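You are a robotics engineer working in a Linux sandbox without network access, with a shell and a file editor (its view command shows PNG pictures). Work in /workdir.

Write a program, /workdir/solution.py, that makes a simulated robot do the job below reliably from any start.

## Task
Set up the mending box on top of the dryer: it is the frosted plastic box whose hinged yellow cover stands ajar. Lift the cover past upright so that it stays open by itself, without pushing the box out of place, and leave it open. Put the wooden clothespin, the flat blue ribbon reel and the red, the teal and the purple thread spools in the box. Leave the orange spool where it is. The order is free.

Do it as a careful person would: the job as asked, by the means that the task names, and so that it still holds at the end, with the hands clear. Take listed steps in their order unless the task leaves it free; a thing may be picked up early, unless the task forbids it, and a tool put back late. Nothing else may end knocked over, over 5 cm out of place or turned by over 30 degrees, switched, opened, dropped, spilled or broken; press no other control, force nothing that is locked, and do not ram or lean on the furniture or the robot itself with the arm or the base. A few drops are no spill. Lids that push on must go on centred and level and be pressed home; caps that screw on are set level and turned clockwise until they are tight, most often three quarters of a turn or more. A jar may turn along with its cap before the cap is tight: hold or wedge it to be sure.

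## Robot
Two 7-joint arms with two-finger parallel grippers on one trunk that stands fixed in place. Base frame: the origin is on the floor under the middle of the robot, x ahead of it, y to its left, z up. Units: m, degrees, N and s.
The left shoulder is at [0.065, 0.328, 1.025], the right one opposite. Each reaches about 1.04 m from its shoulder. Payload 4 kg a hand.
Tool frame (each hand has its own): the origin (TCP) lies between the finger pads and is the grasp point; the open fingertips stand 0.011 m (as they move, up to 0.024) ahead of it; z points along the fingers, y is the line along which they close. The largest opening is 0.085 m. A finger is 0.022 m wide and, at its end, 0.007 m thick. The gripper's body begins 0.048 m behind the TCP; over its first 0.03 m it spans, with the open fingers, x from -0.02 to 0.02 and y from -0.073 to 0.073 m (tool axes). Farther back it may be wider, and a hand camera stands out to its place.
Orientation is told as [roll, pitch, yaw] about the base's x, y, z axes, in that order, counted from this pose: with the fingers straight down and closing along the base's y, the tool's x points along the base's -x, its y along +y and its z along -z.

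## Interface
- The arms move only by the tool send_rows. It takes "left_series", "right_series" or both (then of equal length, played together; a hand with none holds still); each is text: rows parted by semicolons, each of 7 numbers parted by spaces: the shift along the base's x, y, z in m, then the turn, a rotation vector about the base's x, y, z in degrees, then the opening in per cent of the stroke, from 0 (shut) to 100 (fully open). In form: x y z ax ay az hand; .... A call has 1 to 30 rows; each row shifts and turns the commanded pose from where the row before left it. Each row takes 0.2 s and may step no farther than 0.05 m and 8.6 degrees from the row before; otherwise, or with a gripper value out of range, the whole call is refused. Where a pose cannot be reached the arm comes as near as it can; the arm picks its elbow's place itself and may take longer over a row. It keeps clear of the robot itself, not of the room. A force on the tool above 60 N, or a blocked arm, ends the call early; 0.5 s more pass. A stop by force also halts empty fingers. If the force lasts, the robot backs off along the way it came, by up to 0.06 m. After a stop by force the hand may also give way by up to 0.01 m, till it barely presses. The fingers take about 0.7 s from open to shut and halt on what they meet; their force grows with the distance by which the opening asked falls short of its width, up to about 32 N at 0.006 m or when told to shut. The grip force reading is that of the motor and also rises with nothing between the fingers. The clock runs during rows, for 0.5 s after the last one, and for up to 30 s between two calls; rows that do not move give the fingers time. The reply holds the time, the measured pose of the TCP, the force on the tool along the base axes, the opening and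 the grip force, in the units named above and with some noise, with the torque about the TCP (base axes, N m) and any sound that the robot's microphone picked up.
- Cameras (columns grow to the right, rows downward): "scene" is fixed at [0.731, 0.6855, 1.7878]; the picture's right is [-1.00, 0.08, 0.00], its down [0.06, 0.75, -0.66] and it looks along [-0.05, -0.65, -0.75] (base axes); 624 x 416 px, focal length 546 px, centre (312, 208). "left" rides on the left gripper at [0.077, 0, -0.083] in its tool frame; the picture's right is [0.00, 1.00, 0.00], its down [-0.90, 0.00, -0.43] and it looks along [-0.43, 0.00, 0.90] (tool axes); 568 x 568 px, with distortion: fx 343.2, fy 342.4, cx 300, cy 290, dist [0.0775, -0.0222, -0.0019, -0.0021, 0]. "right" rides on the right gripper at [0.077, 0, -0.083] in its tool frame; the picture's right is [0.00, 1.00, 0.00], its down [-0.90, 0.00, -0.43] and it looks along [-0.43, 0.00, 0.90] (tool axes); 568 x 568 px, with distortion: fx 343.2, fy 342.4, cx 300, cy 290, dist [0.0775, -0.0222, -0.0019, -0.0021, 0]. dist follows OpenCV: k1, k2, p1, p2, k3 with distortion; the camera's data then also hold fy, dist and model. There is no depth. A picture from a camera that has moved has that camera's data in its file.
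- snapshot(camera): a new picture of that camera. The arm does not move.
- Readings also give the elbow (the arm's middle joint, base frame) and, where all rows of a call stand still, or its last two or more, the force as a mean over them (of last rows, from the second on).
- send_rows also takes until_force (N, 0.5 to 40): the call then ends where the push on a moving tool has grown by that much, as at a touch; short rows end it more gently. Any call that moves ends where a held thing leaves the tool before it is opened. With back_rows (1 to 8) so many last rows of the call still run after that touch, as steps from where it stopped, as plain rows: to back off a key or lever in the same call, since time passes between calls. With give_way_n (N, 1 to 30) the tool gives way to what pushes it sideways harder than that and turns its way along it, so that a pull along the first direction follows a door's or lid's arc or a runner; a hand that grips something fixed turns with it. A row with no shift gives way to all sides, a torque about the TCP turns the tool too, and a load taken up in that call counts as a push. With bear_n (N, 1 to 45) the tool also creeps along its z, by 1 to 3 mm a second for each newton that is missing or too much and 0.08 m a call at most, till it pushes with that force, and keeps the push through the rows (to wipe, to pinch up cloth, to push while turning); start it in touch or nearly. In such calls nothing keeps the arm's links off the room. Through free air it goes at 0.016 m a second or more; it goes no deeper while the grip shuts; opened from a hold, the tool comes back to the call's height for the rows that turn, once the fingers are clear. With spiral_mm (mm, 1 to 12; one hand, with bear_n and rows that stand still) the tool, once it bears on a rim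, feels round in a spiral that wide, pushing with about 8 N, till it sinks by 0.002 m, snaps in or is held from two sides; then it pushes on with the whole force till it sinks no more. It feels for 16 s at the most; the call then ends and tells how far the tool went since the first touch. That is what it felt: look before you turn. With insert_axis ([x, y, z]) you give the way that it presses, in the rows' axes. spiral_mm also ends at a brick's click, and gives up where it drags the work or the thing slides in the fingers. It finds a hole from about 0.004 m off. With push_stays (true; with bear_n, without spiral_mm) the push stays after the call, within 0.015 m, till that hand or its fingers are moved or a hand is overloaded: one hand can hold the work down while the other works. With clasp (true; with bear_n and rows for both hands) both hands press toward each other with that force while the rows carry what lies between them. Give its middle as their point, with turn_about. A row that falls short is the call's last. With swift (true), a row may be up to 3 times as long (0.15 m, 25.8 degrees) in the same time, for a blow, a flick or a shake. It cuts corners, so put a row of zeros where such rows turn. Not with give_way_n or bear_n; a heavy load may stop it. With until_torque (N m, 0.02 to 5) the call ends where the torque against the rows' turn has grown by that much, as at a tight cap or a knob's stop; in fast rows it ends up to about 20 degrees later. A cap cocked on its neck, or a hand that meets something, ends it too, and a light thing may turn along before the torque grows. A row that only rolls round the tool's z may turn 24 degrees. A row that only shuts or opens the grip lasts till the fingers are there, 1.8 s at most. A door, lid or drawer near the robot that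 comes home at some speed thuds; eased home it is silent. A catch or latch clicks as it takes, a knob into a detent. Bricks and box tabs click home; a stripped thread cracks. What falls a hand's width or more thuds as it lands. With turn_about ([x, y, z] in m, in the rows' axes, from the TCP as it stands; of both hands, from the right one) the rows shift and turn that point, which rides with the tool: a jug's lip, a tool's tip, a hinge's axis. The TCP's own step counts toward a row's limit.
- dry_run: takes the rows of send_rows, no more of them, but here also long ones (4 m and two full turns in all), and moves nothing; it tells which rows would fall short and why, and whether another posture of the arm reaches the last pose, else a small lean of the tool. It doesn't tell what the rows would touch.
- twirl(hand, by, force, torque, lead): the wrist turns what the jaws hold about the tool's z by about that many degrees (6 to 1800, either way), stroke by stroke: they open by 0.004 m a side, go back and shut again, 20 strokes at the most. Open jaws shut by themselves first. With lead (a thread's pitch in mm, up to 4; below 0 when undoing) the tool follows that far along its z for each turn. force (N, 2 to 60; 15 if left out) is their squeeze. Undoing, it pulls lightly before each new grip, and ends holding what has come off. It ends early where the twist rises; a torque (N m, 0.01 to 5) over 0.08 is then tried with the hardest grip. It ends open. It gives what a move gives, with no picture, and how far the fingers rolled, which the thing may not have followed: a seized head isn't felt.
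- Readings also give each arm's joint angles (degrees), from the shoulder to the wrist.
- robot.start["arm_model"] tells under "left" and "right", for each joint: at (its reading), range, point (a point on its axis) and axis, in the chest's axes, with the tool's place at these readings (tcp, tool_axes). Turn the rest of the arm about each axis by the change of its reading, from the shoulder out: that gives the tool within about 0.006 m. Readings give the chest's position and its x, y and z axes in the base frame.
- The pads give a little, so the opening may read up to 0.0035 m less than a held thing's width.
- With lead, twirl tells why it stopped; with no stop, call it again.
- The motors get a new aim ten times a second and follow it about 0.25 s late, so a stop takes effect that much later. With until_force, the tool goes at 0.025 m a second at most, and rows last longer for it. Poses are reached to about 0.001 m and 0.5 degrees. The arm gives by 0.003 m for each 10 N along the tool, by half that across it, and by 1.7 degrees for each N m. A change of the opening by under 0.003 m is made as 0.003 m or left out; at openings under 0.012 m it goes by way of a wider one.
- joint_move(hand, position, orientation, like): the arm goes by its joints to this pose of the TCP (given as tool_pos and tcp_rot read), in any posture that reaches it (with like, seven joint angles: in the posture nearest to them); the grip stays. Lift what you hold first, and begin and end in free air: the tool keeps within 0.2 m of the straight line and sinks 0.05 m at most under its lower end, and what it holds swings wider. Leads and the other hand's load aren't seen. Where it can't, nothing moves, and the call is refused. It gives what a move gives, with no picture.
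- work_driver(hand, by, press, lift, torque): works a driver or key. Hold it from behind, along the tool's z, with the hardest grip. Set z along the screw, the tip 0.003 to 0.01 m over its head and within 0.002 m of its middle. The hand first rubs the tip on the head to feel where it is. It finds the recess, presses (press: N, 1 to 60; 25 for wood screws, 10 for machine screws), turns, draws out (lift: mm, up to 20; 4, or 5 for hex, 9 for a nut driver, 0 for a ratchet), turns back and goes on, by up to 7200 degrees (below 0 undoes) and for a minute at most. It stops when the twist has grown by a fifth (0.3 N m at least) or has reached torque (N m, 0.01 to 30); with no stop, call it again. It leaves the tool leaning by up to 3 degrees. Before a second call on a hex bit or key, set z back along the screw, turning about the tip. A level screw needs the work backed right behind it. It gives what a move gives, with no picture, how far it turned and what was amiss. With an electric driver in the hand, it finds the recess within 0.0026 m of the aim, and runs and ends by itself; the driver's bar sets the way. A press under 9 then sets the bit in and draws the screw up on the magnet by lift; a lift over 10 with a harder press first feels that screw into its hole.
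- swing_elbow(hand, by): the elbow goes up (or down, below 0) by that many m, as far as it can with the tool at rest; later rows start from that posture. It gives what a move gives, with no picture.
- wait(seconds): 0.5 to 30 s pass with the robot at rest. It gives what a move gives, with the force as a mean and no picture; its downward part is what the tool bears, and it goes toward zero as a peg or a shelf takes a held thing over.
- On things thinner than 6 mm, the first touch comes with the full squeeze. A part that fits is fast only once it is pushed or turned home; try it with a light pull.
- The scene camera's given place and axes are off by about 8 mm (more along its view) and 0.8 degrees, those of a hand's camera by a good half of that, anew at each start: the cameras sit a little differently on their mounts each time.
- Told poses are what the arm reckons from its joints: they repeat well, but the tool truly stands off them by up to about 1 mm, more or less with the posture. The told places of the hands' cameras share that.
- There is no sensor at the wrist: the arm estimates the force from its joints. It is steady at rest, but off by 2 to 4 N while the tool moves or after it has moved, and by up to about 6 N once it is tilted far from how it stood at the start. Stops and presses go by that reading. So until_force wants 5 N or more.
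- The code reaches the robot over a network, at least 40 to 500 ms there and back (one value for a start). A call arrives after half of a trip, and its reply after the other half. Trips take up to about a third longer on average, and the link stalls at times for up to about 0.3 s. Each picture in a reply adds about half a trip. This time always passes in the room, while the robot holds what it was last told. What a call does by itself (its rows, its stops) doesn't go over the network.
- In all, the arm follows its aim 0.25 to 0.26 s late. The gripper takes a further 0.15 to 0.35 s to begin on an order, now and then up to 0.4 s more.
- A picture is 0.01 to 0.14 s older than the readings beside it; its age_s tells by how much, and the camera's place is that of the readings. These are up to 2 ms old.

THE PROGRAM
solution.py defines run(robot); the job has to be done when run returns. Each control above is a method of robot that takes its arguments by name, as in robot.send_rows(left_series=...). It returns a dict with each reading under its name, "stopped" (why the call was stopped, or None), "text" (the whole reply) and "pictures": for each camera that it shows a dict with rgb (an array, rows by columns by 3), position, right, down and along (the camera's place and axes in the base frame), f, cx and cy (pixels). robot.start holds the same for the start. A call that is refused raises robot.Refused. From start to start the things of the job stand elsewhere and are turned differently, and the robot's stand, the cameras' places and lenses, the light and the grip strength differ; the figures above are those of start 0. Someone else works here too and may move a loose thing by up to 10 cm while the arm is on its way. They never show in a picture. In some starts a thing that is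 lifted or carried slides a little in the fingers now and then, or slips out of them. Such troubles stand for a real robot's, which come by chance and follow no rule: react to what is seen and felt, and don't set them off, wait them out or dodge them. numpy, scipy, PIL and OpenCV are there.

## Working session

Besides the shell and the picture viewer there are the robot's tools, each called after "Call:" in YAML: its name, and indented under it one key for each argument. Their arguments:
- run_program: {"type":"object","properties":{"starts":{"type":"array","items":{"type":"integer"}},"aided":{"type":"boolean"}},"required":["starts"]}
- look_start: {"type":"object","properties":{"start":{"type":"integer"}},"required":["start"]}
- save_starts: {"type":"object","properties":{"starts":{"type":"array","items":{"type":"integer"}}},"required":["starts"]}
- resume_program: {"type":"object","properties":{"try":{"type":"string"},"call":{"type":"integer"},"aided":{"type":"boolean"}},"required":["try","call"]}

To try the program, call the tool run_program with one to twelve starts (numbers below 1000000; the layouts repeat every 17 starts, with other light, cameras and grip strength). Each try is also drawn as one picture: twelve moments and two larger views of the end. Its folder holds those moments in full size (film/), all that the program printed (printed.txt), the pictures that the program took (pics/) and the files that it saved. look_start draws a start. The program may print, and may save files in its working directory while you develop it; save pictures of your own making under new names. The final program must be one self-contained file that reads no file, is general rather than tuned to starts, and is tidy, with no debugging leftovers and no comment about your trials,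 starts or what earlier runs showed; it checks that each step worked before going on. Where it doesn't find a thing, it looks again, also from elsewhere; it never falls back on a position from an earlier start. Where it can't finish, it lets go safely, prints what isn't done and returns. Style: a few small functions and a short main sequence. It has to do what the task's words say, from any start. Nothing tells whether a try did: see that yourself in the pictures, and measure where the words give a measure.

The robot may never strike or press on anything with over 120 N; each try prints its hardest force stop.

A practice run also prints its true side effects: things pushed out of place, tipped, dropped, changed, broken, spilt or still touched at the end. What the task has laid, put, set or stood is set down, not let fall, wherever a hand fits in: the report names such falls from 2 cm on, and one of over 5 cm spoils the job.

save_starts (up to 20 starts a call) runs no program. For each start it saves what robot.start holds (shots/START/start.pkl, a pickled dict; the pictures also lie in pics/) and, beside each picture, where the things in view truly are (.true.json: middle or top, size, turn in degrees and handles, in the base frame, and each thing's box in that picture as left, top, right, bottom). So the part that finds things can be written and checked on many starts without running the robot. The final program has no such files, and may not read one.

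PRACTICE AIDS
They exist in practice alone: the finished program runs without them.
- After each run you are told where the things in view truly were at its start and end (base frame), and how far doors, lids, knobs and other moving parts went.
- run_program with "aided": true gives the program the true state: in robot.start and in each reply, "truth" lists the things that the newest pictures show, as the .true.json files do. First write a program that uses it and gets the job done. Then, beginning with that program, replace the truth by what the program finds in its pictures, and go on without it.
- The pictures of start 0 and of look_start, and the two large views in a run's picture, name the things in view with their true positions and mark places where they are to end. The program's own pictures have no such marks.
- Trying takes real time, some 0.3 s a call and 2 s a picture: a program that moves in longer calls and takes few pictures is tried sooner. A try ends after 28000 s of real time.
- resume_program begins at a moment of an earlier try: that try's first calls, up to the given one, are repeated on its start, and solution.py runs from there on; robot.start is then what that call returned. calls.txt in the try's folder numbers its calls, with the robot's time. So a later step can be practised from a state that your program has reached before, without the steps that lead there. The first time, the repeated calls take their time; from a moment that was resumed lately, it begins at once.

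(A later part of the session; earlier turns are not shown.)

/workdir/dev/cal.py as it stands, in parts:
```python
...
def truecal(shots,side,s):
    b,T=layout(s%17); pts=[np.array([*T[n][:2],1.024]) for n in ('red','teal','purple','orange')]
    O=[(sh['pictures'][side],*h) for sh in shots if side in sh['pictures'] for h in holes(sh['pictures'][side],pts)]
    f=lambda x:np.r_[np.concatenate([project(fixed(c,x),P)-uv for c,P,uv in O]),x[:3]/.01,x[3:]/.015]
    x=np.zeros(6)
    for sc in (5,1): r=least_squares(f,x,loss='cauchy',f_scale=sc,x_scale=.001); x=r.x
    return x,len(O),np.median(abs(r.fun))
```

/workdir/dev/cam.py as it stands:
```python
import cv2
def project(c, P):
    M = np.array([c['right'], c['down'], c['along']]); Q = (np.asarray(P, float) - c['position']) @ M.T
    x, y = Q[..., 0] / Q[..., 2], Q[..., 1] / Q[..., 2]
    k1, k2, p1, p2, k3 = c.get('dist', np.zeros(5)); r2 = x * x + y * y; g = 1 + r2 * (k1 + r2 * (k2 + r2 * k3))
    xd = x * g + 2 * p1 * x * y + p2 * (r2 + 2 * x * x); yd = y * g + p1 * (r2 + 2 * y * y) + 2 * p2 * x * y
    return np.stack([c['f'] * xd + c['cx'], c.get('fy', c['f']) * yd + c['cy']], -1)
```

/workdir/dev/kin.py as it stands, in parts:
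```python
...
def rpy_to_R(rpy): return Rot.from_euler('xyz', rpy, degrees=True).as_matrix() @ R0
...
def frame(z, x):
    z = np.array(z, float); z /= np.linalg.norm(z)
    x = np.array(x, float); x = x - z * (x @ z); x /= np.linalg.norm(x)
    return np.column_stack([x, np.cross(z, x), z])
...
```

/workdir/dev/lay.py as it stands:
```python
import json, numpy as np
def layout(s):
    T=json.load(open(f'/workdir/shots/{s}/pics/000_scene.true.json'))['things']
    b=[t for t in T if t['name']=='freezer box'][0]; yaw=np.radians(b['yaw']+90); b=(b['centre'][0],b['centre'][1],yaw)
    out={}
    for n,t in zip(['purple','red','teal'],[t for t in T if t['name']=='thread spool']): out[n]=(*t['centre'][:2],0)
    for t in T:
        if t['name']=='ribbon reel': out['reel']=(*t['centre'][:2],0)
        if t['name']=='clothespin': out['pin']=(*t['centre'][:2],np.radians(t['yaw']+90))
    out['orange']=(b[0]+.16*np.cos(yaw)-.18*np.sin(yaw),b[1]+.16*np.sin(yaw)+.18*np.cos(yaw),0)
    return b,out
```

View /workdir/dev/m0.png

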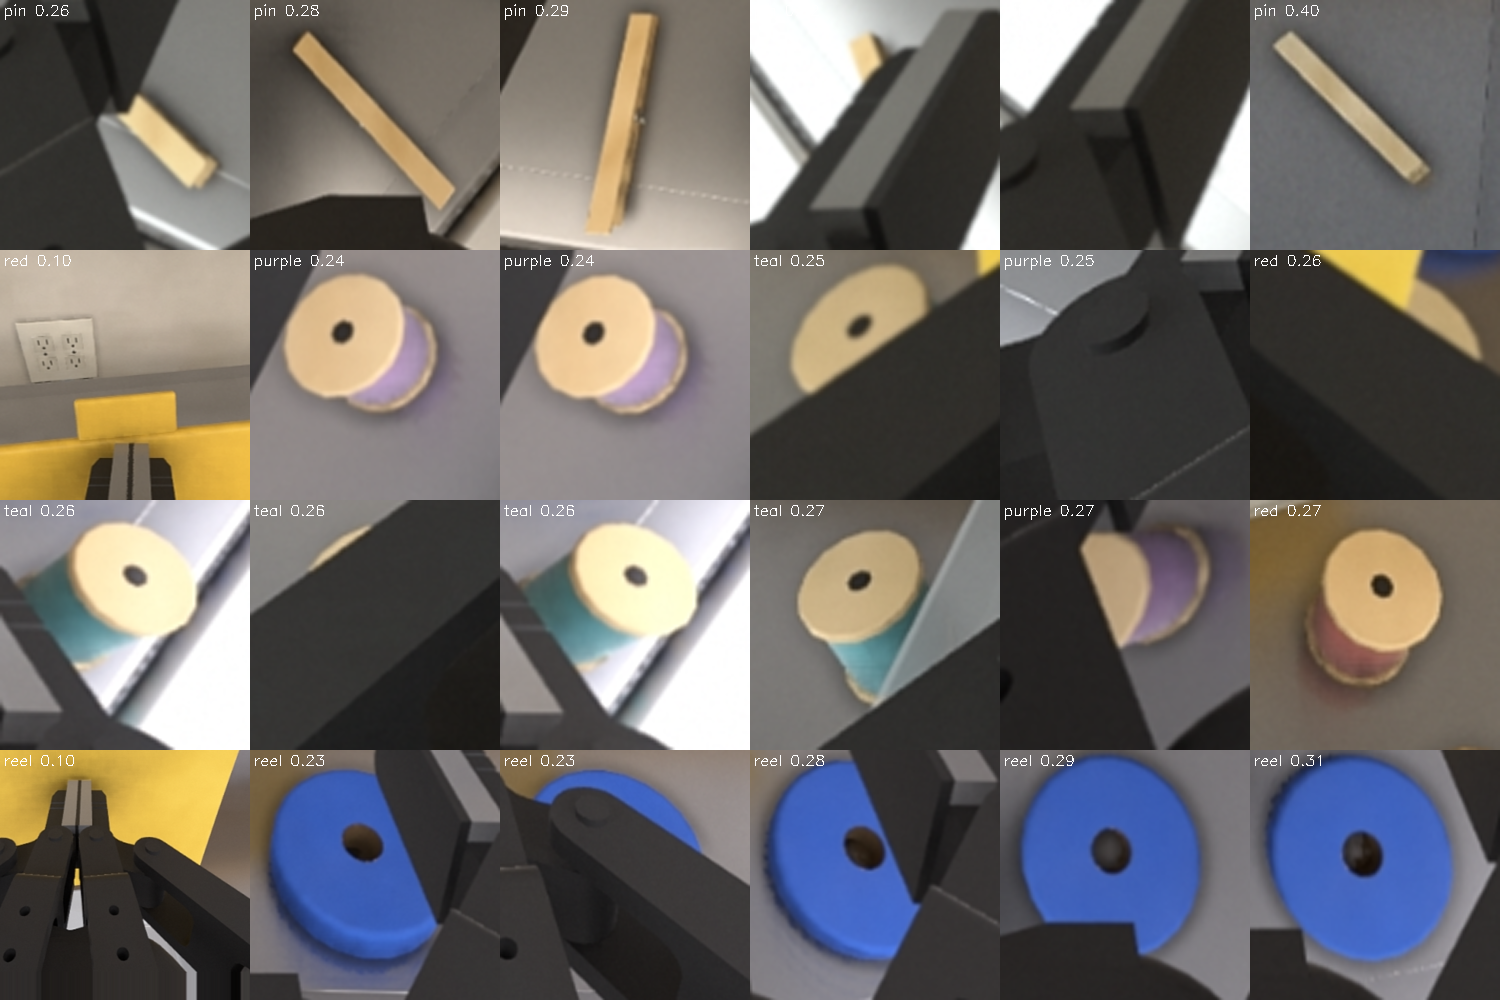

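```bash
cd /workdir; cat > dev/p1_shapes.py <<'E'
"""Open the mending box on the dryer and put the sewing things into it."""
from functools import lru_cache

import cv2
import numpy as np
from scipy.ndimage import map_coordinates
from scipy.optimize import differential_evolution, least_squares
from scipy.spatial.transform import Rotation

UP = np.array([0.0, 0.0, 1.0])
TOP = 0.98                  # height of the dryer's top
BOX_HALF = (0.06, 0.08, 0.045)
BOX_WALL = 0.003
HINGE = np.array([0.062, 0.0, 0.094])
STROKE = 0.085
TOOL_LENGTH = 0.3095        # from the wrist to the grasp point
REACH = 0.734               # from the shoulder to the wrist
HAND_DOWN = np.diag([-1.0, 1.0, -1.0])


# ---------------------------------------------------------------- shapes

def turn(axes, *angles):
    """Rotation matrices for successive turns (degrees) about a body's own axes."""
    angles = np.stack(np.broadcast_arrays(*angles), -1)
    return Rotation.from_euler(axes, angles, degrees=True).as_matrix()


def norm(vectors):
    return np.sqrt((vectors * vectors).sum(-1))


def bearing(vector):
    return np.degrees(np.arctan2(vector[..., 1], vector[..., 0]))


class Solid:
    """A block whose edges along z are rounded, up to a cylinder; a hollow one is open on top."""

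    def __init__(self, centre, half, radius=0.0, colour=None, axes=np.eye(3), hollow=False):
        self.centre, self.half, self.axes = np.array(centre, float), np.array(half, float), axes
        self.radius, self.colour, self.hollow = radius, colour, hollow

    def moved(self, position, rotation):
        return Solid(position + rotation @ self.centre, self.half, self.radius, self.colour,
                     rotation @ self.axes, self.hollow)

    def local(self, points):
        return (points - self.centre) @ self.axes

    def distance(self, points):
        """Signed distance of the points from the surface."""
        x, y, z = np.moveaxis(self.local(points), -1, 0)
        side = corner_distance(abs(x) - self.half[0] + self.radius,
                               abs(y) - self.half[1] + self.radius) - self.radius
        outer = corner_distance(side, abs(z) - self.half[2])
        if not self.hollow:
            return outer
        return np.maximum(outer, np.minimum(-side, z + self.half[2]) - BOX_WALL)

    def corners(self):
        """Points along the lower edge, followed by those along the upper edge."""
        return self.centre + edge_points(*self.half, self.radius) @ self.axes.T

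    def may_hide(self, eye, target):
        """False where one face has both the eye and the target in front of it."""
        both = self.local(np.array([eye, target]))
        return not ((both > self.half).all(0) | (both < -self.half).all(0)).any()


def corner_distance(a, b):
    outside = np.sqrt(np.maximum(a, 0) ** 2 + np.maximum(b, 0) ** 2)
    return outside + np.minimum(np.maximum(a, b), 0)


@lru_cache(None)
def edge_points(x, y, z, radius):
    count = 24 if radius else 4
    angles = (np.arange(count) + 0.5) * 2 * np.pi / count
    ring = np.c_[np.cos(angles), np.sin(angles)]
    ring = np.sign(ring) * [x - radius, y - radius] + radius * ring
    return np.vstack([np.c_[ring, np.full(count, level)] for level in (-z, z)])


def disc(radius, half_height, level=0.0, colour=None):
    return Solid((0, 0, level), (radius, radius, half_height), radius, colour)


def block(x, y, z, radius=0.0):
    spans = np.array([x, y, z])
    return Solid(spans.mean(1), (spans[:, 1] - spans[:, 0]) / 2, radius)


class Box:
    """The mending box: x runs from its front to its hinge, and the cover stands at `angle`."""

    def __init__(self, x, y, yaw, angle):
        self.values, self.yaw, self.angle = np.array([x, y, yaw, angle]), yaw, angle
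        self.position, self.rotation = np.array([x, y, TOP]), turn('Z', yaw)
        self.hinge = self.position + self.rotation @ HINGE
        self.body = Solid(BOX_HALF[2] * UP, BOX_HALF, 0.012, hollow=True).moved(self.position, self.rotation)
        plate = block((-0.1226, -0.0014), (-0.0818, 0.0818), (-0.0026, 0.002))
        tab = block((-0.1372, -0.1226), (-0.018, 0.018), (-0.0016, 0.0))
        self.cover = [part.moved(self.hinge, turn('ZY', yaw, angle)) for part in (plate, tab)]
        self.solids = [self.body] + self.cover

    def holds(self, point):
        return bool((abs(self.body.local(point)) < self.body.half).all())


class Thing:
    """A loose thing: coloured parts for the cameras and one hull for the planner."""

    def __init__(self, name, position=np.zeros(3), rotation=np.eye(3)):
        self.name, self.position, self.rotation = name, position, rotation
        if name == 'clothespin':
            self.colour = 'wood'
            shape = Solid((0, 0, 0), (0.036, 0.0045, 0.0065), colour='wood')
            parts = [shape]
        elif name == 'ribbon reel':
            self.colour = 'blue'
            shape = disc(0.035, 0.01, colour='blue')
            parts = [shape]
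        else:
            self.colour = name.split()[0]
            shape = disc(0.015, 0.022)
            parts = [disc(0.013, 0.019, 0, self.colour), disc(0.015, 0.0015, 0.0205, 'wood'),
                     disc(0.015, 0.0015, -0.0205, 'wood')]
        self.hull = shape.moved(position, rotation)
        self.parts = [part.moved(position, rotation) for part in parts]
        self.round = shape.radius > 0


def finger_tip(opening):
    """How far the fingertips stand ahead of the grasp point."""
    return np.sqrt(0.0575 ** 2 - (opening / 2 - 0.0055) ** 2) - 0.033


def finger(opening, side):
    """The pad and the links of one finger in the tool frame."""
    y, tip = opening / 2, finger_tip(opening)
    swing = np.arcsin(0.037 / 0.0575) - np.arcsin((y - 0.0055) / 0.0575)
    root = np.array([0, 0.0306, -0.0835])
    crank = root + turn('X', np.degrees(swing)) @ [0, 0.0315, -0.0038]
    inner, outer = np.array([0, y + 0.0077, tip - 0.0445]), np.array([0, y + 0.0257, tip - 0.051])
    parts = [block((-0.011, 0.011), (y, y + 0.007), (tip - 0.0375, tip)),
             block((-0.008, 0.008), (y + 0.005, y + 0.012), (tip - 0.04, tip - 0.006))]
    for a, b, width in ((inner, outer, 0.0135), (outer, crank, 0.0135), (crank, root, 0.008),
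                        (np.array([0, 0.0132, -0.0775]), inner, 0.0195)):
        axes = turn('X', np.degrees(np.arctan2(a[1] - b[1], b[2] - a[2])))
        parts.append(Solid((a + b) / 2, (width, 0.006, norm(b - a) / 2 + 0.005), axes=axes))
    return [part.moved(np.zeros(3), turn('Z', 90 - 90 * side)) for part in parts]


def hand_solids(opening):
    body = [block((-0.02, 0.02), (-0.025, 0.025), (-0.104, -0.05)),
            block((-0.016, 0.016), (-0.042, 0.042), (-0.104, -0.075)),
            block((-0.056, 0.038), (-0.018, 0.018), (-0.122, -0.083)),
            block((0.04, 0.101), (-0.013, 0.013), (-0.12, -0.083)),
            block((0.04, 0.08), (-0.048, 0.048), (-0.175, -0.137)),
            disc(0.039, 0.024, -0.126), disc(0.047, 0.105, -0.255)]
    return finger(opening, 1) + finger(opening, -1) + body
E
cat > dev/p2_sight.py <<'E'


# ---------------------------------------------------------------- sight

HUES = {'red': (-2, 13, 0.28), 'orange': (20, 8, 0.3), 'teal': (187, 22, 0.17), 'blue': (223, 16, 0.42),
        'purple': (277, 32, 0.11), 'wood': (38, 12, 0.16), 'yellow': (44, 10, 0.44)}   # hue, spread, saturation


def ramp(values, width):
    return np.clip(0.5 + values / width, 0, 1)


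def white_gains(rgb):
    """Channel gains that make the many nearly grey pixels of a picture neutral."""
    pixels = rgb[::4, ::4].reshape(-1, 3).astype(float)
    pixels = pixels[(pixels.min(1) > 45) & (pixels.max(1) < 245)]
    tints = pixels / pixels.mean(1, keepdims=True)
    tint = np.ones(3)
    for _ in range(6):
        off = norm(tints - tint)
        tint = np.median(tints[off <= np.median(off)], axis=0)
    return (1 / tint).astype(np.float32)


def colour_maps(rgb, spool_pixels):
    """For each colour, how well every pixel fits it, from 0 to 1."""
    hue, saturation, value = cv2.split(cv2.cvtColor(rgb, cv2.COLOR_RGB2HSV))
    maps = {name: ramp(spread - abs((hue - centre + 180) % 360 - 180), 6) * ramp(saturation - least, 0.3 * least)
            * ramp(value - 35, 20) for name, (centre, spread, least) in HUES.items()}
    # The glossy top mirrors the cover and the cupboards in the hue of wood, but darker.
    around = cv2.erode(cv2.blur(value, (3, 3)), np.ones((int(1.5 * spool_pixels) | 1,) * 2, np.uint8))
    maps['wood'] *= ramp(value - np.minimum(1.35 * around, 150), 20) * ramp(0.47 - saturation, 0.06)
    return maps


class Picture:
    """An undistorted picture with its colour maps and its camera's pose."""

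    def __init__(self, data, camera, gains, mounts, hand=()):
        self.camera, self.mounts, self.hand = camera, mounts, list(hand)
        self.told = np.array(data['position']), np.array([data['right'], data['down'], data['along']]).T
        self.focal = np.array([data['f'], data.get('fy', data['f'])])
        self.middle = np.array([data['cx'], data['cy']], float)
        lens = np.vstack([np.c_[np.diag(self.focal), self.middle], UP]), np.array(data.get('dist', [0.0] * 5))
        rgb = data['rgb'].astype(np.float32)
        self.rgb = cv2.undistort(rgb * gains, *lens)
        self.filled = cv2.undistort(np.ones(rgb.shape[:2], np.float32), *lens) > 0.999
        self.maps = colour_maps(self.rgb, 0.03 * data['f'] / (self.told[0][2] - TOP))
        self.mount(mounts[camera])

    def mount(self, error):
        """Correct the told pose by the shift (m) and turn (rad) of the camera on its mount."""
        self.eye = self.told[0] + self.told[1] @ error[:3]
        self.axes = self.told[1] @ Rotation.from_rotvec(error[3:]).as_matrix()

    def project(self, points):
        seen = (points - self.eye) @ self.axes
        return seen[..., :2] / np.maximum(seen[..., 2:], 0.01) * self.focal + self.middle

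    def on_level(self, pixel, height):
        ray = self.axes @ np.r_[(pixel - self.middle) / self.focal, 1]
        return self.eye + ray * (height - self.eye[2]) / min(ray[2], -1e-6)

    def polygon(self, points):
        return cv2.convexHull(self.project(points).astype(np.float32))[:, 0]

    def cover_mask(self, solids, margin):
        mask = np.zeros(self.filled.shape, np.uint8)
        for solid in solids:
            fill(mask, self.polygon(solid.corners()), 1)
        return cv2.dilate(mask, np.ones((2 * margin + 1,) * 2, np.uint8)) > 0


def fill(canvas, polygon, value):
    cv2.fillConvexPoly(canvas, np.round(polygon * 8).astype(np.int32), value, cv2.LINE_8, 3)


def blobs(mask):
    """The larger connected patches of a mask as arrays of pixels, the largest first."""
    _, labels, stats, _ = cv2.connectedComponentsWithStats(mask.astype(np.uint8))
    order = 1 + np.argsort(-stats[1:, cv2.CC_STAT_AREA])[:12]
    return [np.argwhere(labels == k)[:, ::-1] for k in order if stats[k, cv2.CC_STAT_AREA] >= 8]


def cover_outline(picture):
    """Sub-pixel points on the free edge of the largest bright yellow patch."""
    red, green, blue = cv2.split(picture.rgb)
    yellow = np.minimum(red, 1.25 * green) - blue
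    strong = cv2.blur(yellow * picture.maps['yellow'], (5, 5)).max()
    mask = (picture.maps['yellow'] > 0.5) & (yellow > max(0.6 * strong, 40))
    contours = cv2.findContours(mask.astype(np.uint8), cv2.RETR_EXTERNAL, cv2.CHAIN_APPROX_NONE)[0]
    if not contours:
        return np.zeros((0, 2))
    points = max(contours, key=cv2.contourArea)[:, 0].astype(float)
    along = np.roll(points, -3, 0) - np.roll(points, 3, 0)
    across = along[:, ::-1] * [-1, 1] / (norm(along)[:, None] + 1e-9)
    offsets = np.linspace(-3, 3, 25)
    samples = points[:, None] + offsets[:, None] * across[:, None]
    slope = np.diff(map_coordinates(yellow, samples.T[::-1], order=1, mode='nearest').T) ** 2
    shift = slope @ (offsets[1:] + offsets[:-1]) / 2 / (slope.sum(1) + 1e-9)
    free = picture.filled & ~picture.cover_mask(picture.hand, 6)
    free = cv2.erode(free.astype(np.uint8), np.ones((7, 7), np.uint8), borderValue=0) > 0
    keep = free[points[:, 1].astype(int), points[:, 0].astype(int)]
    return (points + shift[:, None] * across)[keep][::3]


def outline_misfit(picture, points, box):
    """Signed distances (pixels) of outline points from the edge of the box's cover."""
    distances = []
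    for part in box.cover:
        polygon = picture.polygon(part.corners()).astype(float)
        edges = np.roll(polygon, -1, 0) - polygon
        outward = edges[:, ::-1] * [1, -1] / (norm(edges)[:, None] + 1e-9)
        distances.append((points @ outward.T - (polygon * outward).sum(1)).max(1))
    return np.minimum(*distances)


def fit_box(pictures, guess, calibrate=False):
    """The box that fits the cover's outlines, and the share of the outlines that it explains.

    When calibrating, the cameras' mount errors are fitted along with it.
    """
    outlines = [cover_outline(picture) for picture in pictures]
    if sum(map(len, outlines)) < 25:
        return guess, 0.0
    mounts = pictures[0].mounts
    cameras = sorted({picture.camera for picture in pictures}) if calibrate else []
    scale = np.r_[0.004, 0.004, 2, 4, np.tile([0.003, 0.003, 0.005, 0.006, 0.006, 0.006], len(cameras))]

    def misfits(x):
        values = x * scale
        mounts.update(zip(cameras, values[4:].reshape(-1, 6)))
        box = Box(*(guess.values + values[:4]))
        for picture in pictures:
            picture.mount(mounts[picture.camera])
        return np.concatenate([outline_misfit(*pair, box) for pair in zip(pictures, outlines)])

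    def residuals(x, tolerance):
        off = misfits(x) / tolerance
        return np.r_[np.sign(off) * np.sqrt(np.log1p(off ** 2)) * 0.5, 0.05 * x[:4], x[4:]]

    x = np.zeros(len(scale))
    for tolerance in (10, 3, 0.7):
        x = least_squares(residuals, x, args=(tolerance,), diff_step=None, jac=jacobian(residuals), max_nfev=25, xtol=1e-4, ftol=1e-4).x
    return Box(*(guess.values + (x * scale)[:4])), np.mean(abs(misfits(x)) < 1.5)


def jacobian(function):
    def slopes(x, *args):
        here = function(x, *args)
        return np.array([(function(x + 0.01 * step, *args) - here) / 0.01 for step in np.eye(len(x))]).T
    return slopes


def find_box(picture):
    """The box in a picture that shows its whole cover, with no guess to go by."""
    outline = cover_outline(picture)
    if len(outline) < 25:
        return None, 0.0
    x, y, _ = picture.on_level(outline.mean(0), TOP + 0.125)
    guesses = [Box(x, y, yaw, angle) for yaw in range(-180, 180, 15) for angle in (15, 30, 60, 90, 120)]
    guesses.sort(key=lambda box: np.mean(abs(outline_misfit(picture, outline, box))))
    return max((fit_box([picture], guess) for guess in guesses[:6]), key=lambda fit: fit[1])
E
cat > dev/t1.py <<'E'
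import sys,time,pickle; sys.path.insert(0,'/workdir/dev')
exec(''.join(open(f'/workdir/dev/{f}.py').read() for f in ('p1_shapes','p2_sight')))
from lay import layout
np.set_printoptions(precision=1,suppress=True,linewidth=170)
for s in range(37):
    d=pickle.load(open(f'/workdir/shots/{s}/start.pkl','rb')); c=d['pictures']['scene']; t=time.time()
    P=Picture(c,'scene',white_gains(c['rgb']),{'scene':np.zeros(6)}); b,q=find_box(P); tb,T=layout(s%17)
    print(s,(b.values-[tb[0],tb[1],np.degrees(tb[2]),28.8])*[1000,1000,1,1],'%.2f %.1fs'%(q,time.time()-t),end=' | ' if s%3<2 else '\n')
E
python3 dev/t1.py
```

```text
0 [10.1 -4.2  0.3 -0.5] 1.00 0.2s | 1 [  9.2 -10.1   0.1  -0.6] 1.00 0.3s | 2 [-6.3  4.4 -0.7  0.5] 1.00 0.3s
3 [-4.  -5.8  0.4 -0.4] 1.00 0.2s | 4 [-33.   22.9   0.6   1.7] 0.96 0.2s | 5 [1.3 1.5 0.3 0.2] 1.00 0.3s
6 [-16.1 -11.7  -0.3  -0.6] 1.00 0.2s | 7 [-15.6   1.4   0.6   0.3] 1.00 0.2s | 8 [-13.8  17.3  -0.4   0.8] 1.00 0.2s
9 [-15.    2.7  -0.8   2. ] 0.80 0.2s | 10 [ 5.5  5.3 -0.5  0.3] 1.00 0.2s | 11 [  5.  -15.8   0.   -0.1] 1.00 0.3s
12 [ -5.4 -22.2   2.3   0.2] 1.00 0.2s | 13 [ -3.8 -10.2  -0.2  -0.4] 1.00 0.4s | 14 [-5.8  1.2 -0.4  1.6] 1.00 0.4s
15 [-6.4 13.6 -0.5  0. ] 1.00 0.2s | 16 [-11.1   0.6  -0.7   0.5] 1.00 0.2s | 17 [ 3.8 -2.7  0.6 -0.2] 1.00 0.2s
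18 [15.8 -7.1 -0.1 -1. ] 1.00 0.3s | 19 [-1.  14.  -0.3  2.3] 0.84 0.2s | 20 [-5.   4.8  0.7  0.6] 1.00 0.2s
21 [ 0.9 16.4 -0.4  0.7] 1.00 0.2s | 22 [-9.1 -1.9 -0.4 -0.3] 1.00 0.2s | 23 [10.5 -1.7  0.3 -0.7] 1.00 0.2s
24 [ 3.8 -8.9  1.4 -0.1] 0.98 0.2s | 25 [ 0.3 -1.4 -0.5  0.2] 1.00 0.2s | 26 [ 6.6 -4.9 -0.1 -0.2] 1.00 0.2s
27 [-2.8  0.9 -0.2  0.2] 1.00 0.2s | 28 [12.3 -2.9  0.5 -0.2] 1.00 0.2s | 29 [ -4.5 -14.3   0.5  -0.2] 1.00 0.2s
30 [  6.8 -24.    1.3  -1.1] 1.00 0.4s | 31 [-27.3  -8.6   0.1  -0.8] 1.00 0.3s | 32 [-20.4   8.9  -0.4   0.8] 1.00 0.3s
33 [-9.3 -2.  -1.   2.9] 0.94 0.3s | 34 [-7.8 -1.2  0.7  0.9] 1.00 0.2s | 35 [ -4.9 -17.2  -0.3  -0.5] 1.00 0.2s
36 [-17.1 -12.4   1.5   2. ] 0.97 0.3s | 
```

```bash
cd /workdir; cat > dev/t2.py <<'E'
import sys,time,pickle; sys.path.insert(0,'/workdir/dev')
from cal import truecal, rpy_to_R
exec(''.join(open(f'/workdir/dev/{f}.py').read() for f in ('p1_shapes','p2_sight')))
from lay import layout
np.set_printoptions(precision=1,suppress=True,linewidth=170)
for s in (0,3,4,5):
    sh=pickle.load(open(f'/workdir/runs/005_start{s}/shots.pkl','rb')); tb,T=layout(s); tv=np.array([tb[0],tb[1],np.degrees(tb[2]),28.8])
    d=pickle.load(open(f'/workdir/shots/{s}/start.pkl','rb'))['pictures']
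    mounts={'scene':np.zeros(6),'left':np.zeros(6)}; g=white_gains(d['left']['rgb'])
    S=Picture(d['scene'],'scene',white_gains(d['scene']['rgb']),mounts); b,q=find_box(S)
    P=[]
    for x in sh[:3]:
        r=x['reading']; hs=[h.moved(np.array(r['left_tool_pos']),rpy_to_R(r['left_tcp_rot'])) for h in hand_solids(r['left_opening'])]
        P.append(Picture(x['pictures']['left'],'left',g,mounts,hs))
    t=time.time(); b,q=fit_box(P,b); b,q=fit_box(P+[S],b,True)
    x,n,m=truecal(sh,'left',s)
    print(s,(b.values-tv)*[1000,1000,1,1],'%.2f %.1fs'%(q,time.time()-t),mounts['left']*1000,'true',x*1000,n,g*100,white_gains(sh[0]['pictures']['left']['rgb'])*100)
    if s==4:
        ims=[]
        for p in P:
            im=np.clip(p.rgb,0,255).astype('uint8').copy()
            for h in p.hand+b.solids: cv2.polylines(im,[p.polygon(h.corners()).astype('int32')],True,(0,255,0),1)
            for u in cover_outline(p): cv2.circle(im,tuple(u.astype(int)),1,(255,0,0),-1)
            ims.append(im)
        cv2.imwrite('/workdir/dev/m0.png',np.hstack(ims)[...,::-1])
E
python3 dev/t2.py
```

```text
Traceback (most recent call last):
  File "/workdir/dev/t2.py", line 13, in <module>
    r=x['reading']; hs=[h.moved(np.array(r['left_tool_pos']),rpy_to_R(r['left_tcp_rot'])) for h in hand_solids(r['left_opening'])]
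                                                                                                   ~~~~~~~~~~~^^^^^^^^^^^^^^^^^^^
  File "<string>", line 162, in hand_solids
  File "<string>", line 150, in finger
IndexError: index 1 is out of bounds for axis 0 with size 1
```

View /workdir/dev/m0.png

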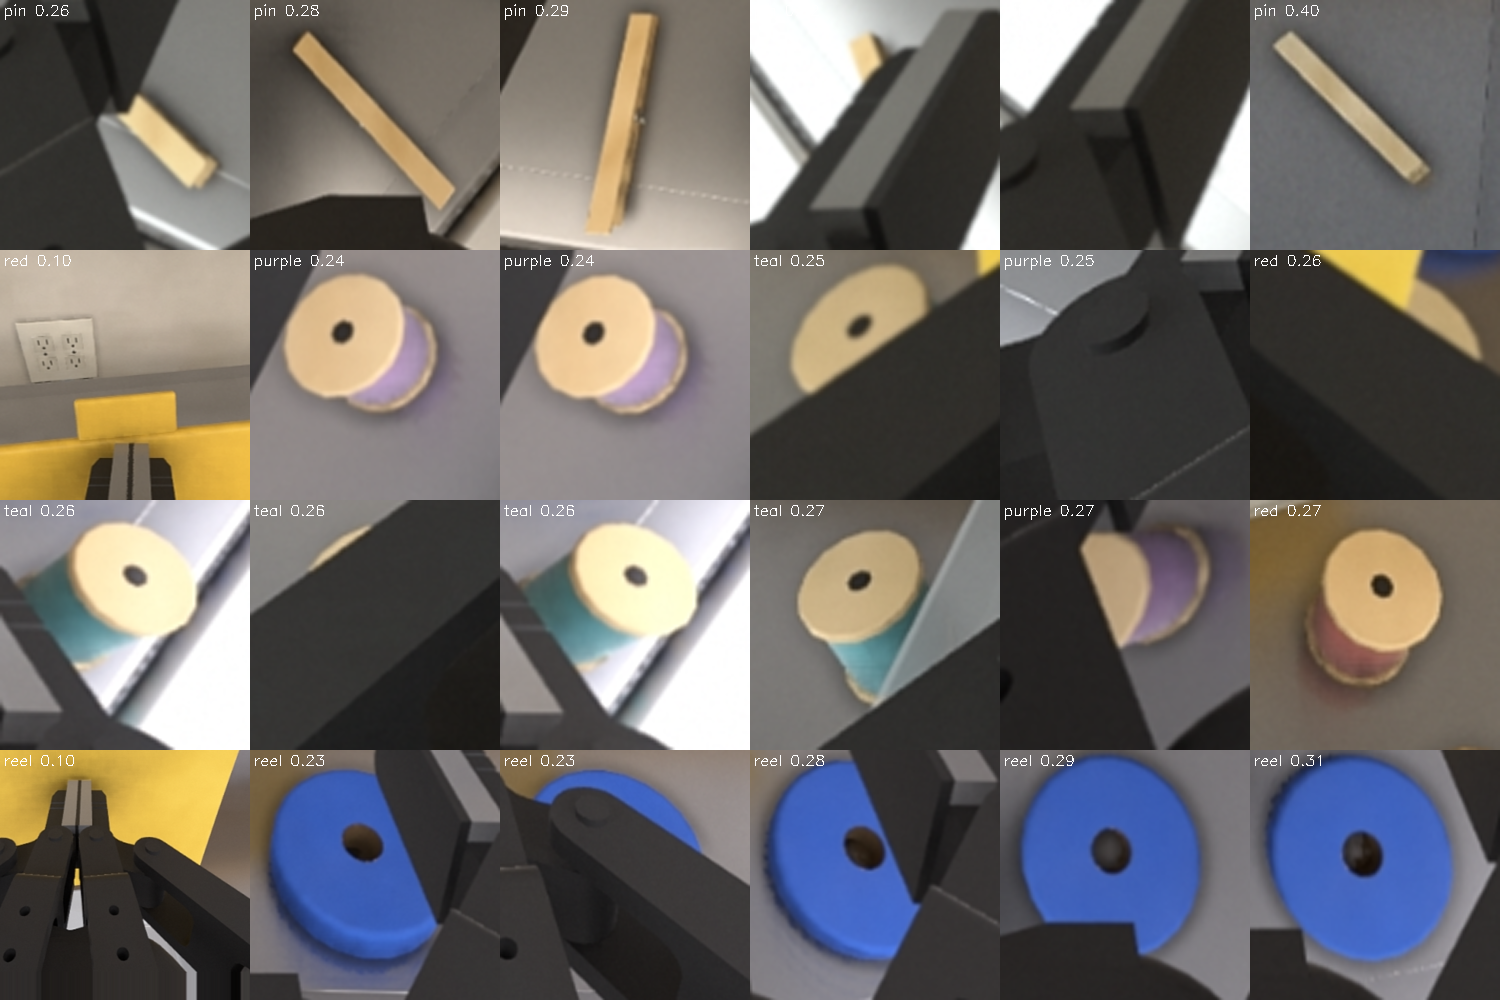

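```bash
cd /workdir; python3 - <<'E'
s=open('dev/p1_shapes.py').read()
s=s.replace("""    return Rotation.from_euler(axes, angles, degrees=True).as_matrix()
""","""    turns = Rotation.from_euler(axes, angles.reshape(-1, len(axes)), degrees=True)
    return turns.as_matrix().reshape(angles.shape[:-1] + (3, 3))
""")
open('dev/p1_shapes.py','w').write(s)
E
python3 dev/t2.py
```

```text
0 [10.6 -7.   0.5 -0.7] 1.00 0.4s [-0. -0.  0.  0. -0. -0.] true [ 4.4  4.8 -6.7 -1.9  0.8 -0.2] 14 [ 97.8 101.9 100.4] [ 98.5 101.6 100. ]
3 [-4.6 -3.2  0.3 -0.2] 1.00 0.4s [ 0. -0. -0.  0.  0. -0.] true [ 1.4  3.9  1.1 -1.   1.5  0.1] 16 [ 91.   99.5 111.6] [ 92.2  99.4 109.8]
4 [-28.8  17.5   0.5   1.3] 1.00 0.3s [-0. -0.  0. -0. -0.  0.] true [-0.  -2.7 -6.8 -3.1  1.3 -5.2] 13 [ 98.7 100.2 101.1] [100.5 100.3  99.1]
5 [ 0.8 -0.7  0.4  0.1] 1.00 0.4s [-0.  0.  0.  0. -0. -0.] true [-0.3  1.2 -2.4 -5.7 -8.8 -0.4] 23 [ 96.7  99.2 104.4] [ 97.9  99.  103.2]
```

View /workdir/dev/m0.png

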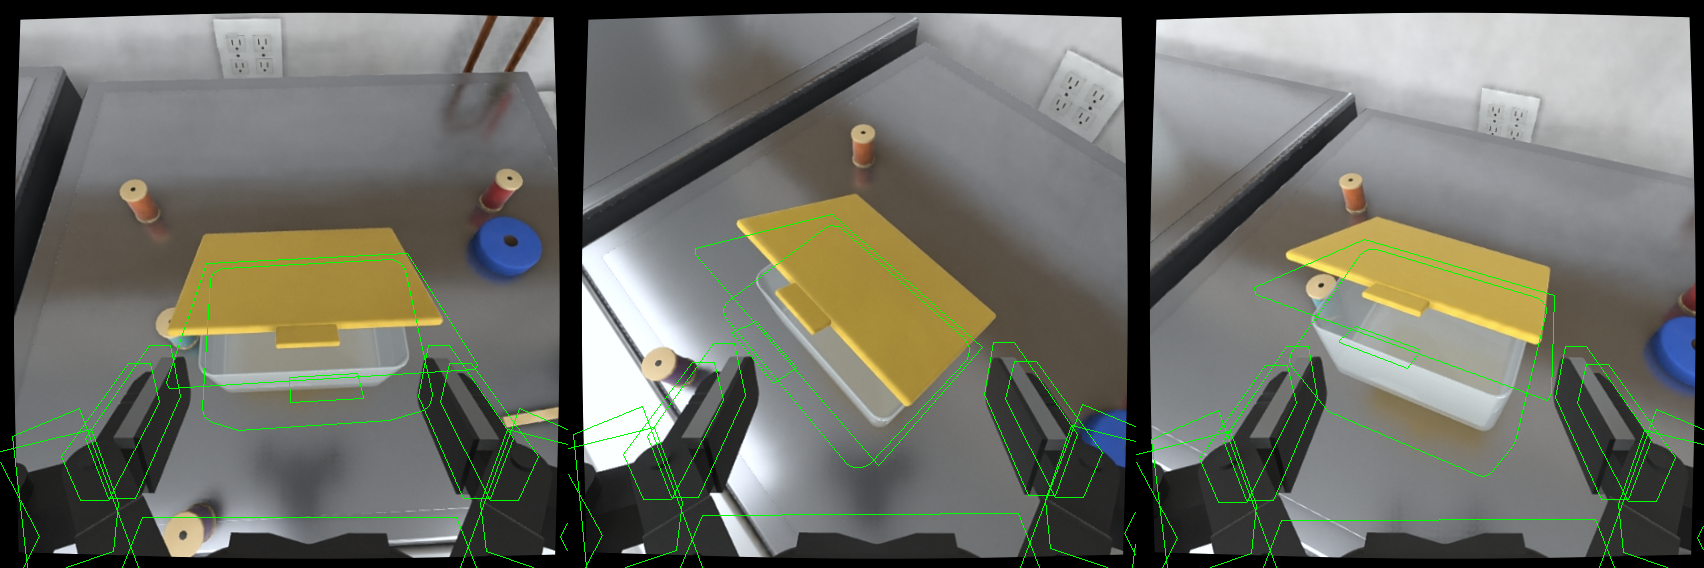

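```bash
cd /workdir; python3 - <<'E'
s=open('dev/p2_sight.py').read()
s=s.replace("""        for solid in solids:
            fill(mask, self.polygon(solid.corners()), 1)
""","""        for corners in (solid.corners() for solid in solids):
            if ((corners - self.eye) @ self.axes[:, 2]).min() > 0.01:
                fill(mask, self.polygon(corners), 1)
""")
open('dev/p2_sight.py','w').write(s)
E
python3 dev/t2.py
```

```text
0 [-0.9  1.2 -0.  -0. ] 0.93 0.4s [ 4.   5.7 -8.4 -1.2 -0.3  1.2] true [ 4.4  4.8 -6.7 -1.9  0.8 -0.2] 14 [ 97.8 101.9 100.4] [ 98.5 101.6 100. ]
3 [ 1.9 -0.3  0.2 -0.1] 1.00 0.4s [ 2.9  2.9  2.1  1.8 -5.1  0.5] true [ 1.4  3.9  1.1 -1.   1.5  0.1] 16 [ 91.   99.5 111.6] [ 92.2  99.4 109.8]
4 [-1.2  2.1  0.3 -0.1] 1.00 0.6s [ -1.6  -1.   -7.6   0.5   0.5 -10.8] true [-0.  -2.7 -6.8 -3.1  1.3 -5.2] 13 [ 98.7 100.2 101.1] [100.5 100.3  99.1]
5 [-0.7 -0.3  0.1 -0.1] 0.98 0.5s [-1.2  2.  -3.8 -3.8 -5.6 -1.7] true [-0.3  1.2 -2.4 -5.7 -8.8 -0.4] 23 [ 96.7  99.2 104.4] [ 97.9  99.  103.2]
```

View /workdir/dev/m0.png

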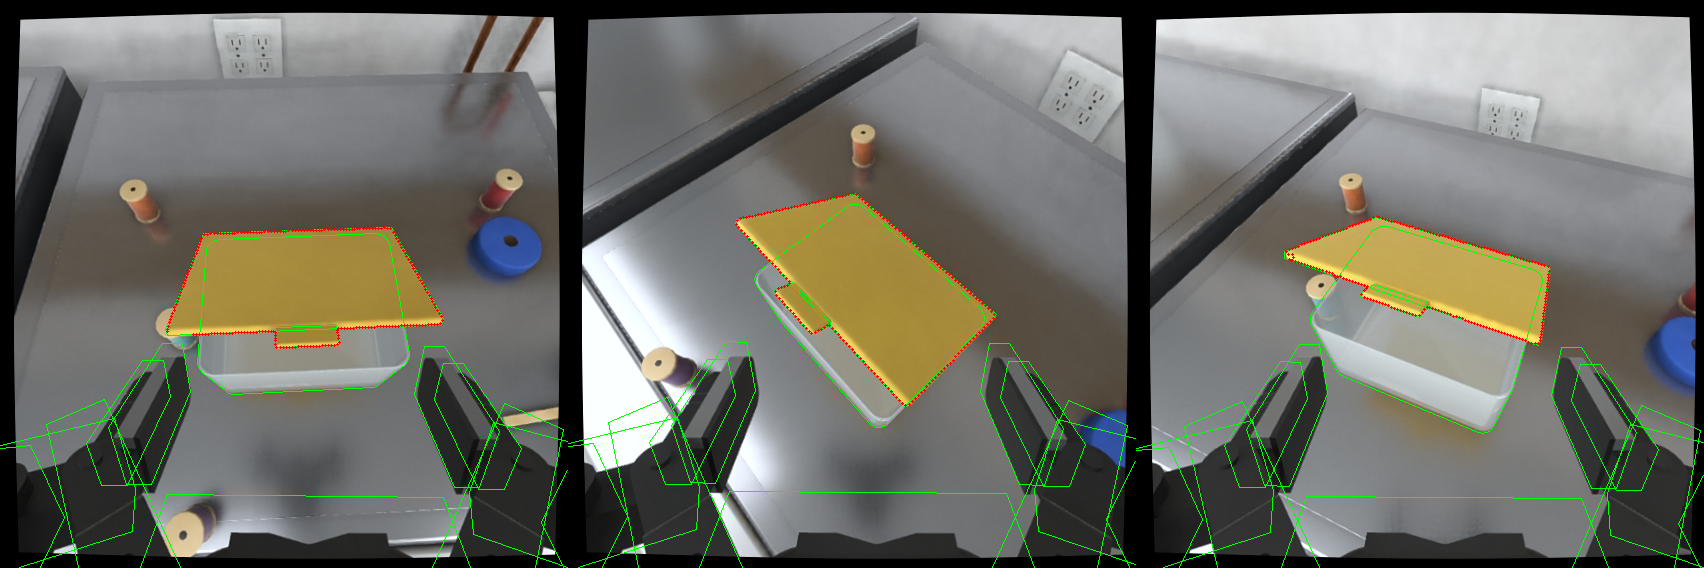

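```bash
cd /workdir; cat > dev/p3_find.py <<'E'


class Evidence:
    """What one picture says for and against poses of a thing near a first guess."""

    def __init__(self, picture, guess, box, others):
        inside = box.holds(guess.position)
        solids = (box.cover if inside else box.solids) + [part for other in others for part in other.parts]
        hiding = [solid for solid in solids if solid.may_hide(picture.eye, guess.position)
                  or solid.colour == guess.colour]
        clear = picture.filled & ~picture.cover_mask(picture.hand + hiding, 2)
        if inside:
            clear &= picture.cover_mask([box.mouth], 0)
        self.picture, self.clear = picture, clear

    def count(self, thing):
        """For each part: pixels of the right colour, pixels in view, and pixels in all."""
        picture, counts = self.picture, np.zeros((len(thing.parts), 3))
        polygons = [picture.polygon(part.corners()) for part in thing.parts]
        points = np.vstack(polygons)
        low, high = np.clip([points.min(0), points.max(0) + 2], 0, self.clear.shape[::-1]).astype(int)
        if (high <= low).any() or (thing.position - picture.eye) @ picture.axes[:, 2] < 0.05:
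            return counts
        window = np.s_[low[1]:high[1], low[0]:high[0]]
        labels = np.zeros(high[::-1] - low[::-1], np.uint8)
        for k in paint_order(thing, picture.eye):
            fill(labels, polygons[k] - low, k + 1)
        framed = min(1.0, np.prod(high - low) / np.prod(np.ptp(points, axis=0) + 1))
        for k, part in enumerate(thing.parts):
            own = labels == k + 1
            seen = own & self.clear[window]
            counts[k] = picture.maps[part.colour][window][seen].sum(), seen.sum(), own.sum() / framed
        return counts

    def score(self, thing):
        right, seen, _ = self.count(thing).sum(0)
        return 2 * right - seen

    def judge(self, thing):
        """How well the visible pixels fit (0 to 1), and how much of the thing is in view."""
        counts = self.count(thing)
        right, seen, whole = counts.sum(0)
        own_colour = counts[0, 0] / (counts[0, 1] + 8)
        return min(right / (seen + 8), own_colour + 0.2), seen / (whole + 1)

    def refine(self, make, values, steps):
        """The best thing made from values near the given ones, by a compass search."""
        values, best = np.array(values, float), self.score(make(*values))
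        for size in (1, 0.4, 0.15, 0.06):
            for _ in range(8):
                before = best
                for step in np.vstack([np.diag(steps), -np.diag(steps)]) * size:
                    score = self.score(make(*(values + step)))
                    if score > best:
                        values, best = values + step, score
                if best == before:
                    break
        return make(*values)


def paint_order(thing, eye):
    return sorted(range(len(thing.parts)), key=lambda k: -norm(thing.parts[k].centre - eye))


def resting(name, x, y, yaw, level, lying):
    """A thing standing, or lying on its side, on a surface at the given height."""
    rotation = turn('ZY', yaw, 90 * lying)
    half = Thing(name).hull.half
    return Thing(name, np.array([x, y, level + half[0 if lying else 2]]), rotation)


def support_height(point, box, others):
    """The height of what a thing above this point would rest on."""
    level = TOP + BOX_WALL * box.holds(np.r_[point[:2], TOP + 0.01])
    for other in others:
        if other.name == 'ribbon reel' and norm(other.position[:2] - point[:2]) < 0.03:
            level = other.hull.corners()[:, 2].max()
    return level


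def settle(picture, guess, box, others):
    """The resting pose near a guess that fits the picture best, with its fit and share in view."""
    evidence = Evidence(picture, guess, box, others)
    level = support_height(guess.position, box, others)
    x, y, _ = guess.position
    fits = []
    for lying in (False, True)[:1 + guess.round]:
        def make(x, y, yaw=0.0):
            return resting(guess.name, x, y, yaw, level, lying)
        if guess.round and not lying:
            thing = evidence.refine(make, [x, y], [0.008, 0.008])
        else:
            yaw = max(range(0, 180, 12), key=lambda yaw: evidence.score(make(x, y, yaw)))
            thing = evidence.refine(make, [x, y, yaw], [0.008, 0.008, 10])
        fits.append((thing, *evidence.judge(thing)))
        if fits[0][1] > 0.75:
            break
    return max(fits, key=lambda fit: evidence.score(fit[0]))


def search(picture, name, box, others):
    """The best fit of a thing to any patch of its colour on the top or in the box."""
    model, fits = Thing(name), []
    same = [part for other in others for part in other.parts if part.colour == model.colour]
    mask = (picture.maps[model.colour] > 0.5) & ~picture.cover_mask(picture.hand + same, 2)
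    for pixels in blobs(mask):
        point = picture.on_level(pixels.mean(0), TOP + model.hull.half[2])
        across = np.ptp(pixels, axis=0).max() * norm(point - picture.eye) / picture.focal[0]
        if norm(point - box.position) < 0.55 and 0.01 < across < 0.13 and len(fits) < 5:
            point = picture.on_level(pixels.mean(0), support_height(point, box, others) + model.hull.half[2])
            fits.append(settle(picture, Thing(name, point), box, others))
    return max(fits, key=lambda fit: (fit[1] - 0.5) * fit[2], default=(None, 0.0, 0.0))
E
python3 - <<'E'
s=open('/workdir/dev/p1_shapes.py').read()
s=s.replace("""        plate = block(""","""        self.mouth = Solid(2 * BOX_HALF[2] * UP, (0.056, 0.076, 0.0), 0.01).moved(self.position, self.rotation)
        plate = block(""")
open('/workdir/dev/p1_shapes.py','w').write(s)
E
cat > dev/t3.py <<'E'
import sys,time,pickle; sys.path.insert(0,'/workdir/dev')
from cal import truecal, rpy_to_R
exec(''.join(open(f'/workdir/dev/{f}.py').read() for f in ('p1_shapes','p2_sight','p3_find')))
from lay import layout
np.set_printoptions(precision=1,suppress=True,linewidth=170)
NAMES={'orange spool':'orange','red spool':'red','teal spool':'teal','purple spool':'purple','ribbon reel':'reel','clothespin':'pin'}
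def test(P,b,T,tag,off=np.zeros(2)):
    others=[]; out=[]; t=time.time()
    for n,k in NAMES.items():
        th,q,vis=search(P,n,b,others)
        if th is None: out.append(f'{k[:3]} ----'); continue
        e=np.linalg.norm(th.position[:2]-off-T[k][:2])*1000 if k in T else -1
        if q>.6: others.append(th)
        out.append(f'{k[:3]} {e:.0f} {q*100:.0f}/{vis*100:.0f}'+('L' if abs(th.rotation[2,2])<.5 else ''))
    print(tag,' | '.join(out),'%.1fs'%(time.time()-t))
if __name__=='__main__':
  for s in range(37):
    d=pickle.load(open(f'/workdir/shots/{s}/start.pkl','rb')); c=d['pictures']['scene']
    P=Picture(c,'scene',white_gains(c['rgb']),{'scene':np.zeros(6)}); b,q=find_box(P); tb,T=layout(s%17)
    test(P,b,T,s,b.position[:2]-tb[:2])
E
python3 dev/t3.py
```

```text
0 ora 3 90/100 | red 5 75/100 | tea 1 73/100 | pur 2 77/100 | ree 5 92/100 | pin 8 68/100 0.4s
1 ora 3 86/100 | red 2 67/100 | tea 2 67/100 | pur 4 67/100 | ree 0 92/100 | pin 3 78/73 0.3s
2 ora 5 85/100 | red 4 68/100 | tea 4 71/100 | pur 4 66/100 | ree 6 92/90 | pin 3 76/99 0.2s
3 ora 4 76/100 | red 1 59/100 | tea 1 60/100 | pur 5 56/100 | ree 4 92/100 | pin 1 63/100 0.2s
4 ora 7 82/100 | red 3 72/100 | tea 5 72/100 | pur 8 74/100 | ree 4 92/100 | pin 7 86/100 0.3s
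5 ora 3 85/100 | red 2 71/100 | tea 3 72/100 | pur 1 75/100 | ree 5 91/96 | pin 2 87/100 0.3s
6 ora 2 91/100 | red ---- | tea 4 71/100 | pur 3 72/100 | ree 5 94/100 | pin 3 81/100 0.3s
7 ora 1 85/100 | red 4 59/100 | tea 3 69/100 | pur 1 59/100 | ree 4 93/100 | pin 0 76/100 0.2s
8 ora 3 85/100 | red 3 72/100 | tea 9 69/98 | pur 4 74/60 | ree 7 90/100 | pin 320 95/100 0.3s
9 ora 3 85/100 | red 3 73/100 | tea 3 70/100 | pur 0 73/100 | ree 8 89/100 | pin 4 81/100 0.3s
10 ora 1 81/100 | red 2 65/100 | tea 1 62/100 | pur 2 61/100 | ree 2 90/100 | pin -1 76/61 0.3s
11 ora 2 87/100 | red 5 78/100 | tea 2 72/100 | pur 2 74/100 | ree 1 92/100 | pin 0 76/99 0.3s
12 ora 5 86/100 | red 7 76/100 | tea 8 74/100 | pur 12 71/100 | ree 4 91/100 | pin 6 67/100 0.3s
13 ora 584 35/100 | red 3 73/100 | tea 2 59/100 | pur 4 73/100 | ree 2 94/100 | pin 3 84/100 0.2s
14 ora 519 48/100 | red 1 72/100 | tea 3 77/100 | pur 3 69/100 | ree 3 92/100 | pin -1 82/100 0.2s
15 ora 4 86/100 | red 1 78/100 | tea 2 75/100 | pur 3 79/100 | ree 9 93/100 | pin 3 87/100 0.3s
16 ora 1 90/100 | red 2 74/100 | tea 3 71/100 | pur 2 73/100 | ree 5 93/100 | pin 2 74/73 0.3s
17 ora 2 84/100 | red 3 78/100 | tea 2 72/100 | pur 1 68/31 | ree 5 93/100 | pin 4 87/100 0.2s
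18 ora 5 81/99 | red 3 68/99 | tea 1 64/100 | pur 3 65/100 | ree 4 93/100 | pin 5 84/99 0.3s
19 ora 4 83/100 | red 7 63/100 | tea 5 70/100 | pur 7 62/100 | ree 10 89/91 | pin 5 68/99 0.2s
20 ora 2 90/100 | red 4 74/100 | tea 5 74/100 | pur 3 75/100 | ree 3 90/100 | pin 415 91/99 0.4s
21 ora 1 89/100 | red 5 76/100 | tea 2 76/100 | pur 4 79/100 | ree 8 92/98 | pin 5 89/100 0.3s
22 ora 2 87/100 | red 4 73/100 | tea 2 71/100 | pur 3 70/100 | ree 2 94/100 | pin 1 88/100 0.3s
23 ora 5 86/100 | red 4 82/98 | tea 6 84/100 | pur 6 76/100 | ree 4 94/100 | pin 6 90/100 0.2s
24 ora 1 87/100 | red 6 77/100 | tea 5 81/79 | pur 4 74/100 | ree 4 94/100 | pin 3 75/100 0.3s
25 ora 3 86/100 | red 3 76/100 | tea 4 70/100 | pur 3 70/87 | ree 7 92/100 | pin 5 85/100 0.4s
26 ora 2 88/100 | red 2 76/100 | tea 1 77/100 | pur 3 78/100 | ree 5 93/75 | pin 262 92/99 0.2s
27 ora 5 92/100 | red 8 80/100 | tea 5 80/100 | pur 3 80/100 | ree 5 93/34 | pin -1 94/74 0.3s
28 ora 1 87/100 | red 5 70/100 | tea 2 61/100 | pur 2 41/100 | ree 4 94/100 | pin 541 82/100 0.3s
29 ora 1 89/100 | red 2 76/100 | tea ---- | pur 5 73/62 | ree 6 89/100 | pin 3 64/100 0.2s
30 ora 7 91/100 | red 11 78/100 | tea 4 74/100 | pur 4 78/100 | ree 7 95/100 | pin 481 78/100 0.3s
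31 ora 5 83/100 | red 11 70/100 | tea 3 71/100 | pur 7 62/100 | ree 2 92/100 | pin -1 83/100 0.3s
32 ora 4 82/100 | red 3 71/100 | tea 6 68/100 | pur 5 70/100 | ree 5 92/100 | pin 588 79/100 0.4s
33 ora 6 67/100 | red 3 55/100 | tea 15 36/100 | pur ---- | ree 4 85/100 | pin 299 74/100 0.2s
34 ora 1 81/100 | red 4 73/100 | tea 2 66/100 | pur 1 68/100 | ree 2 91/100 | pin 200 90/100 0.3s
35 ora 4 85/100 | red 8 74/100 | tea 2 61/100 | pur 4 56/100 | ree 10 95/100 | pin 3 87/84 0.3s
36 ora 2 85/100 | red 10 73/100 | tea 5 73/93 | pur 5 65/100 | ree 4 90/100 | pin 4 70/99 0.3s
```

```bash
cd /workdir; cat > dev/t4.py <<'E'
exec(open('/workdir/dev/t3.py').read().split("if __name__")[0])
ims=[]
for s in map(int,sys.argv[1:]):
    d=pickle.load(open(f'/workdir/shots/{s}/start.pkl','rb')); c=d['pictures']['scene']
    P=Picture(c,'scene',white_gains(c['rgb']),{'scene':np.zeros(6)}); M=P.maps
    v=M['wood'][...,None]*[255,255,255]+M['red'][...,None]*[255,0,0]+M['orange'][...,None]*[255,128,0]+M['teal'][...,None]*[0,200,200]+M['purple'][...,None]*[200,0,255]+M['blue'][...,None]*[0,0,255]+M['yellow'][...,None]*[100,100,0]
    ims.append(np.vstack([np.clip(P.rgb,0,255),np.clip(v,0,255)]).astype('uint8'))
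cv2.imwrite('/workdir/dev/m0.png',np.hstack(ims)[...,::-1])
E
python3 dev/t4.py 8 26 33
```

```text
(no output)
```

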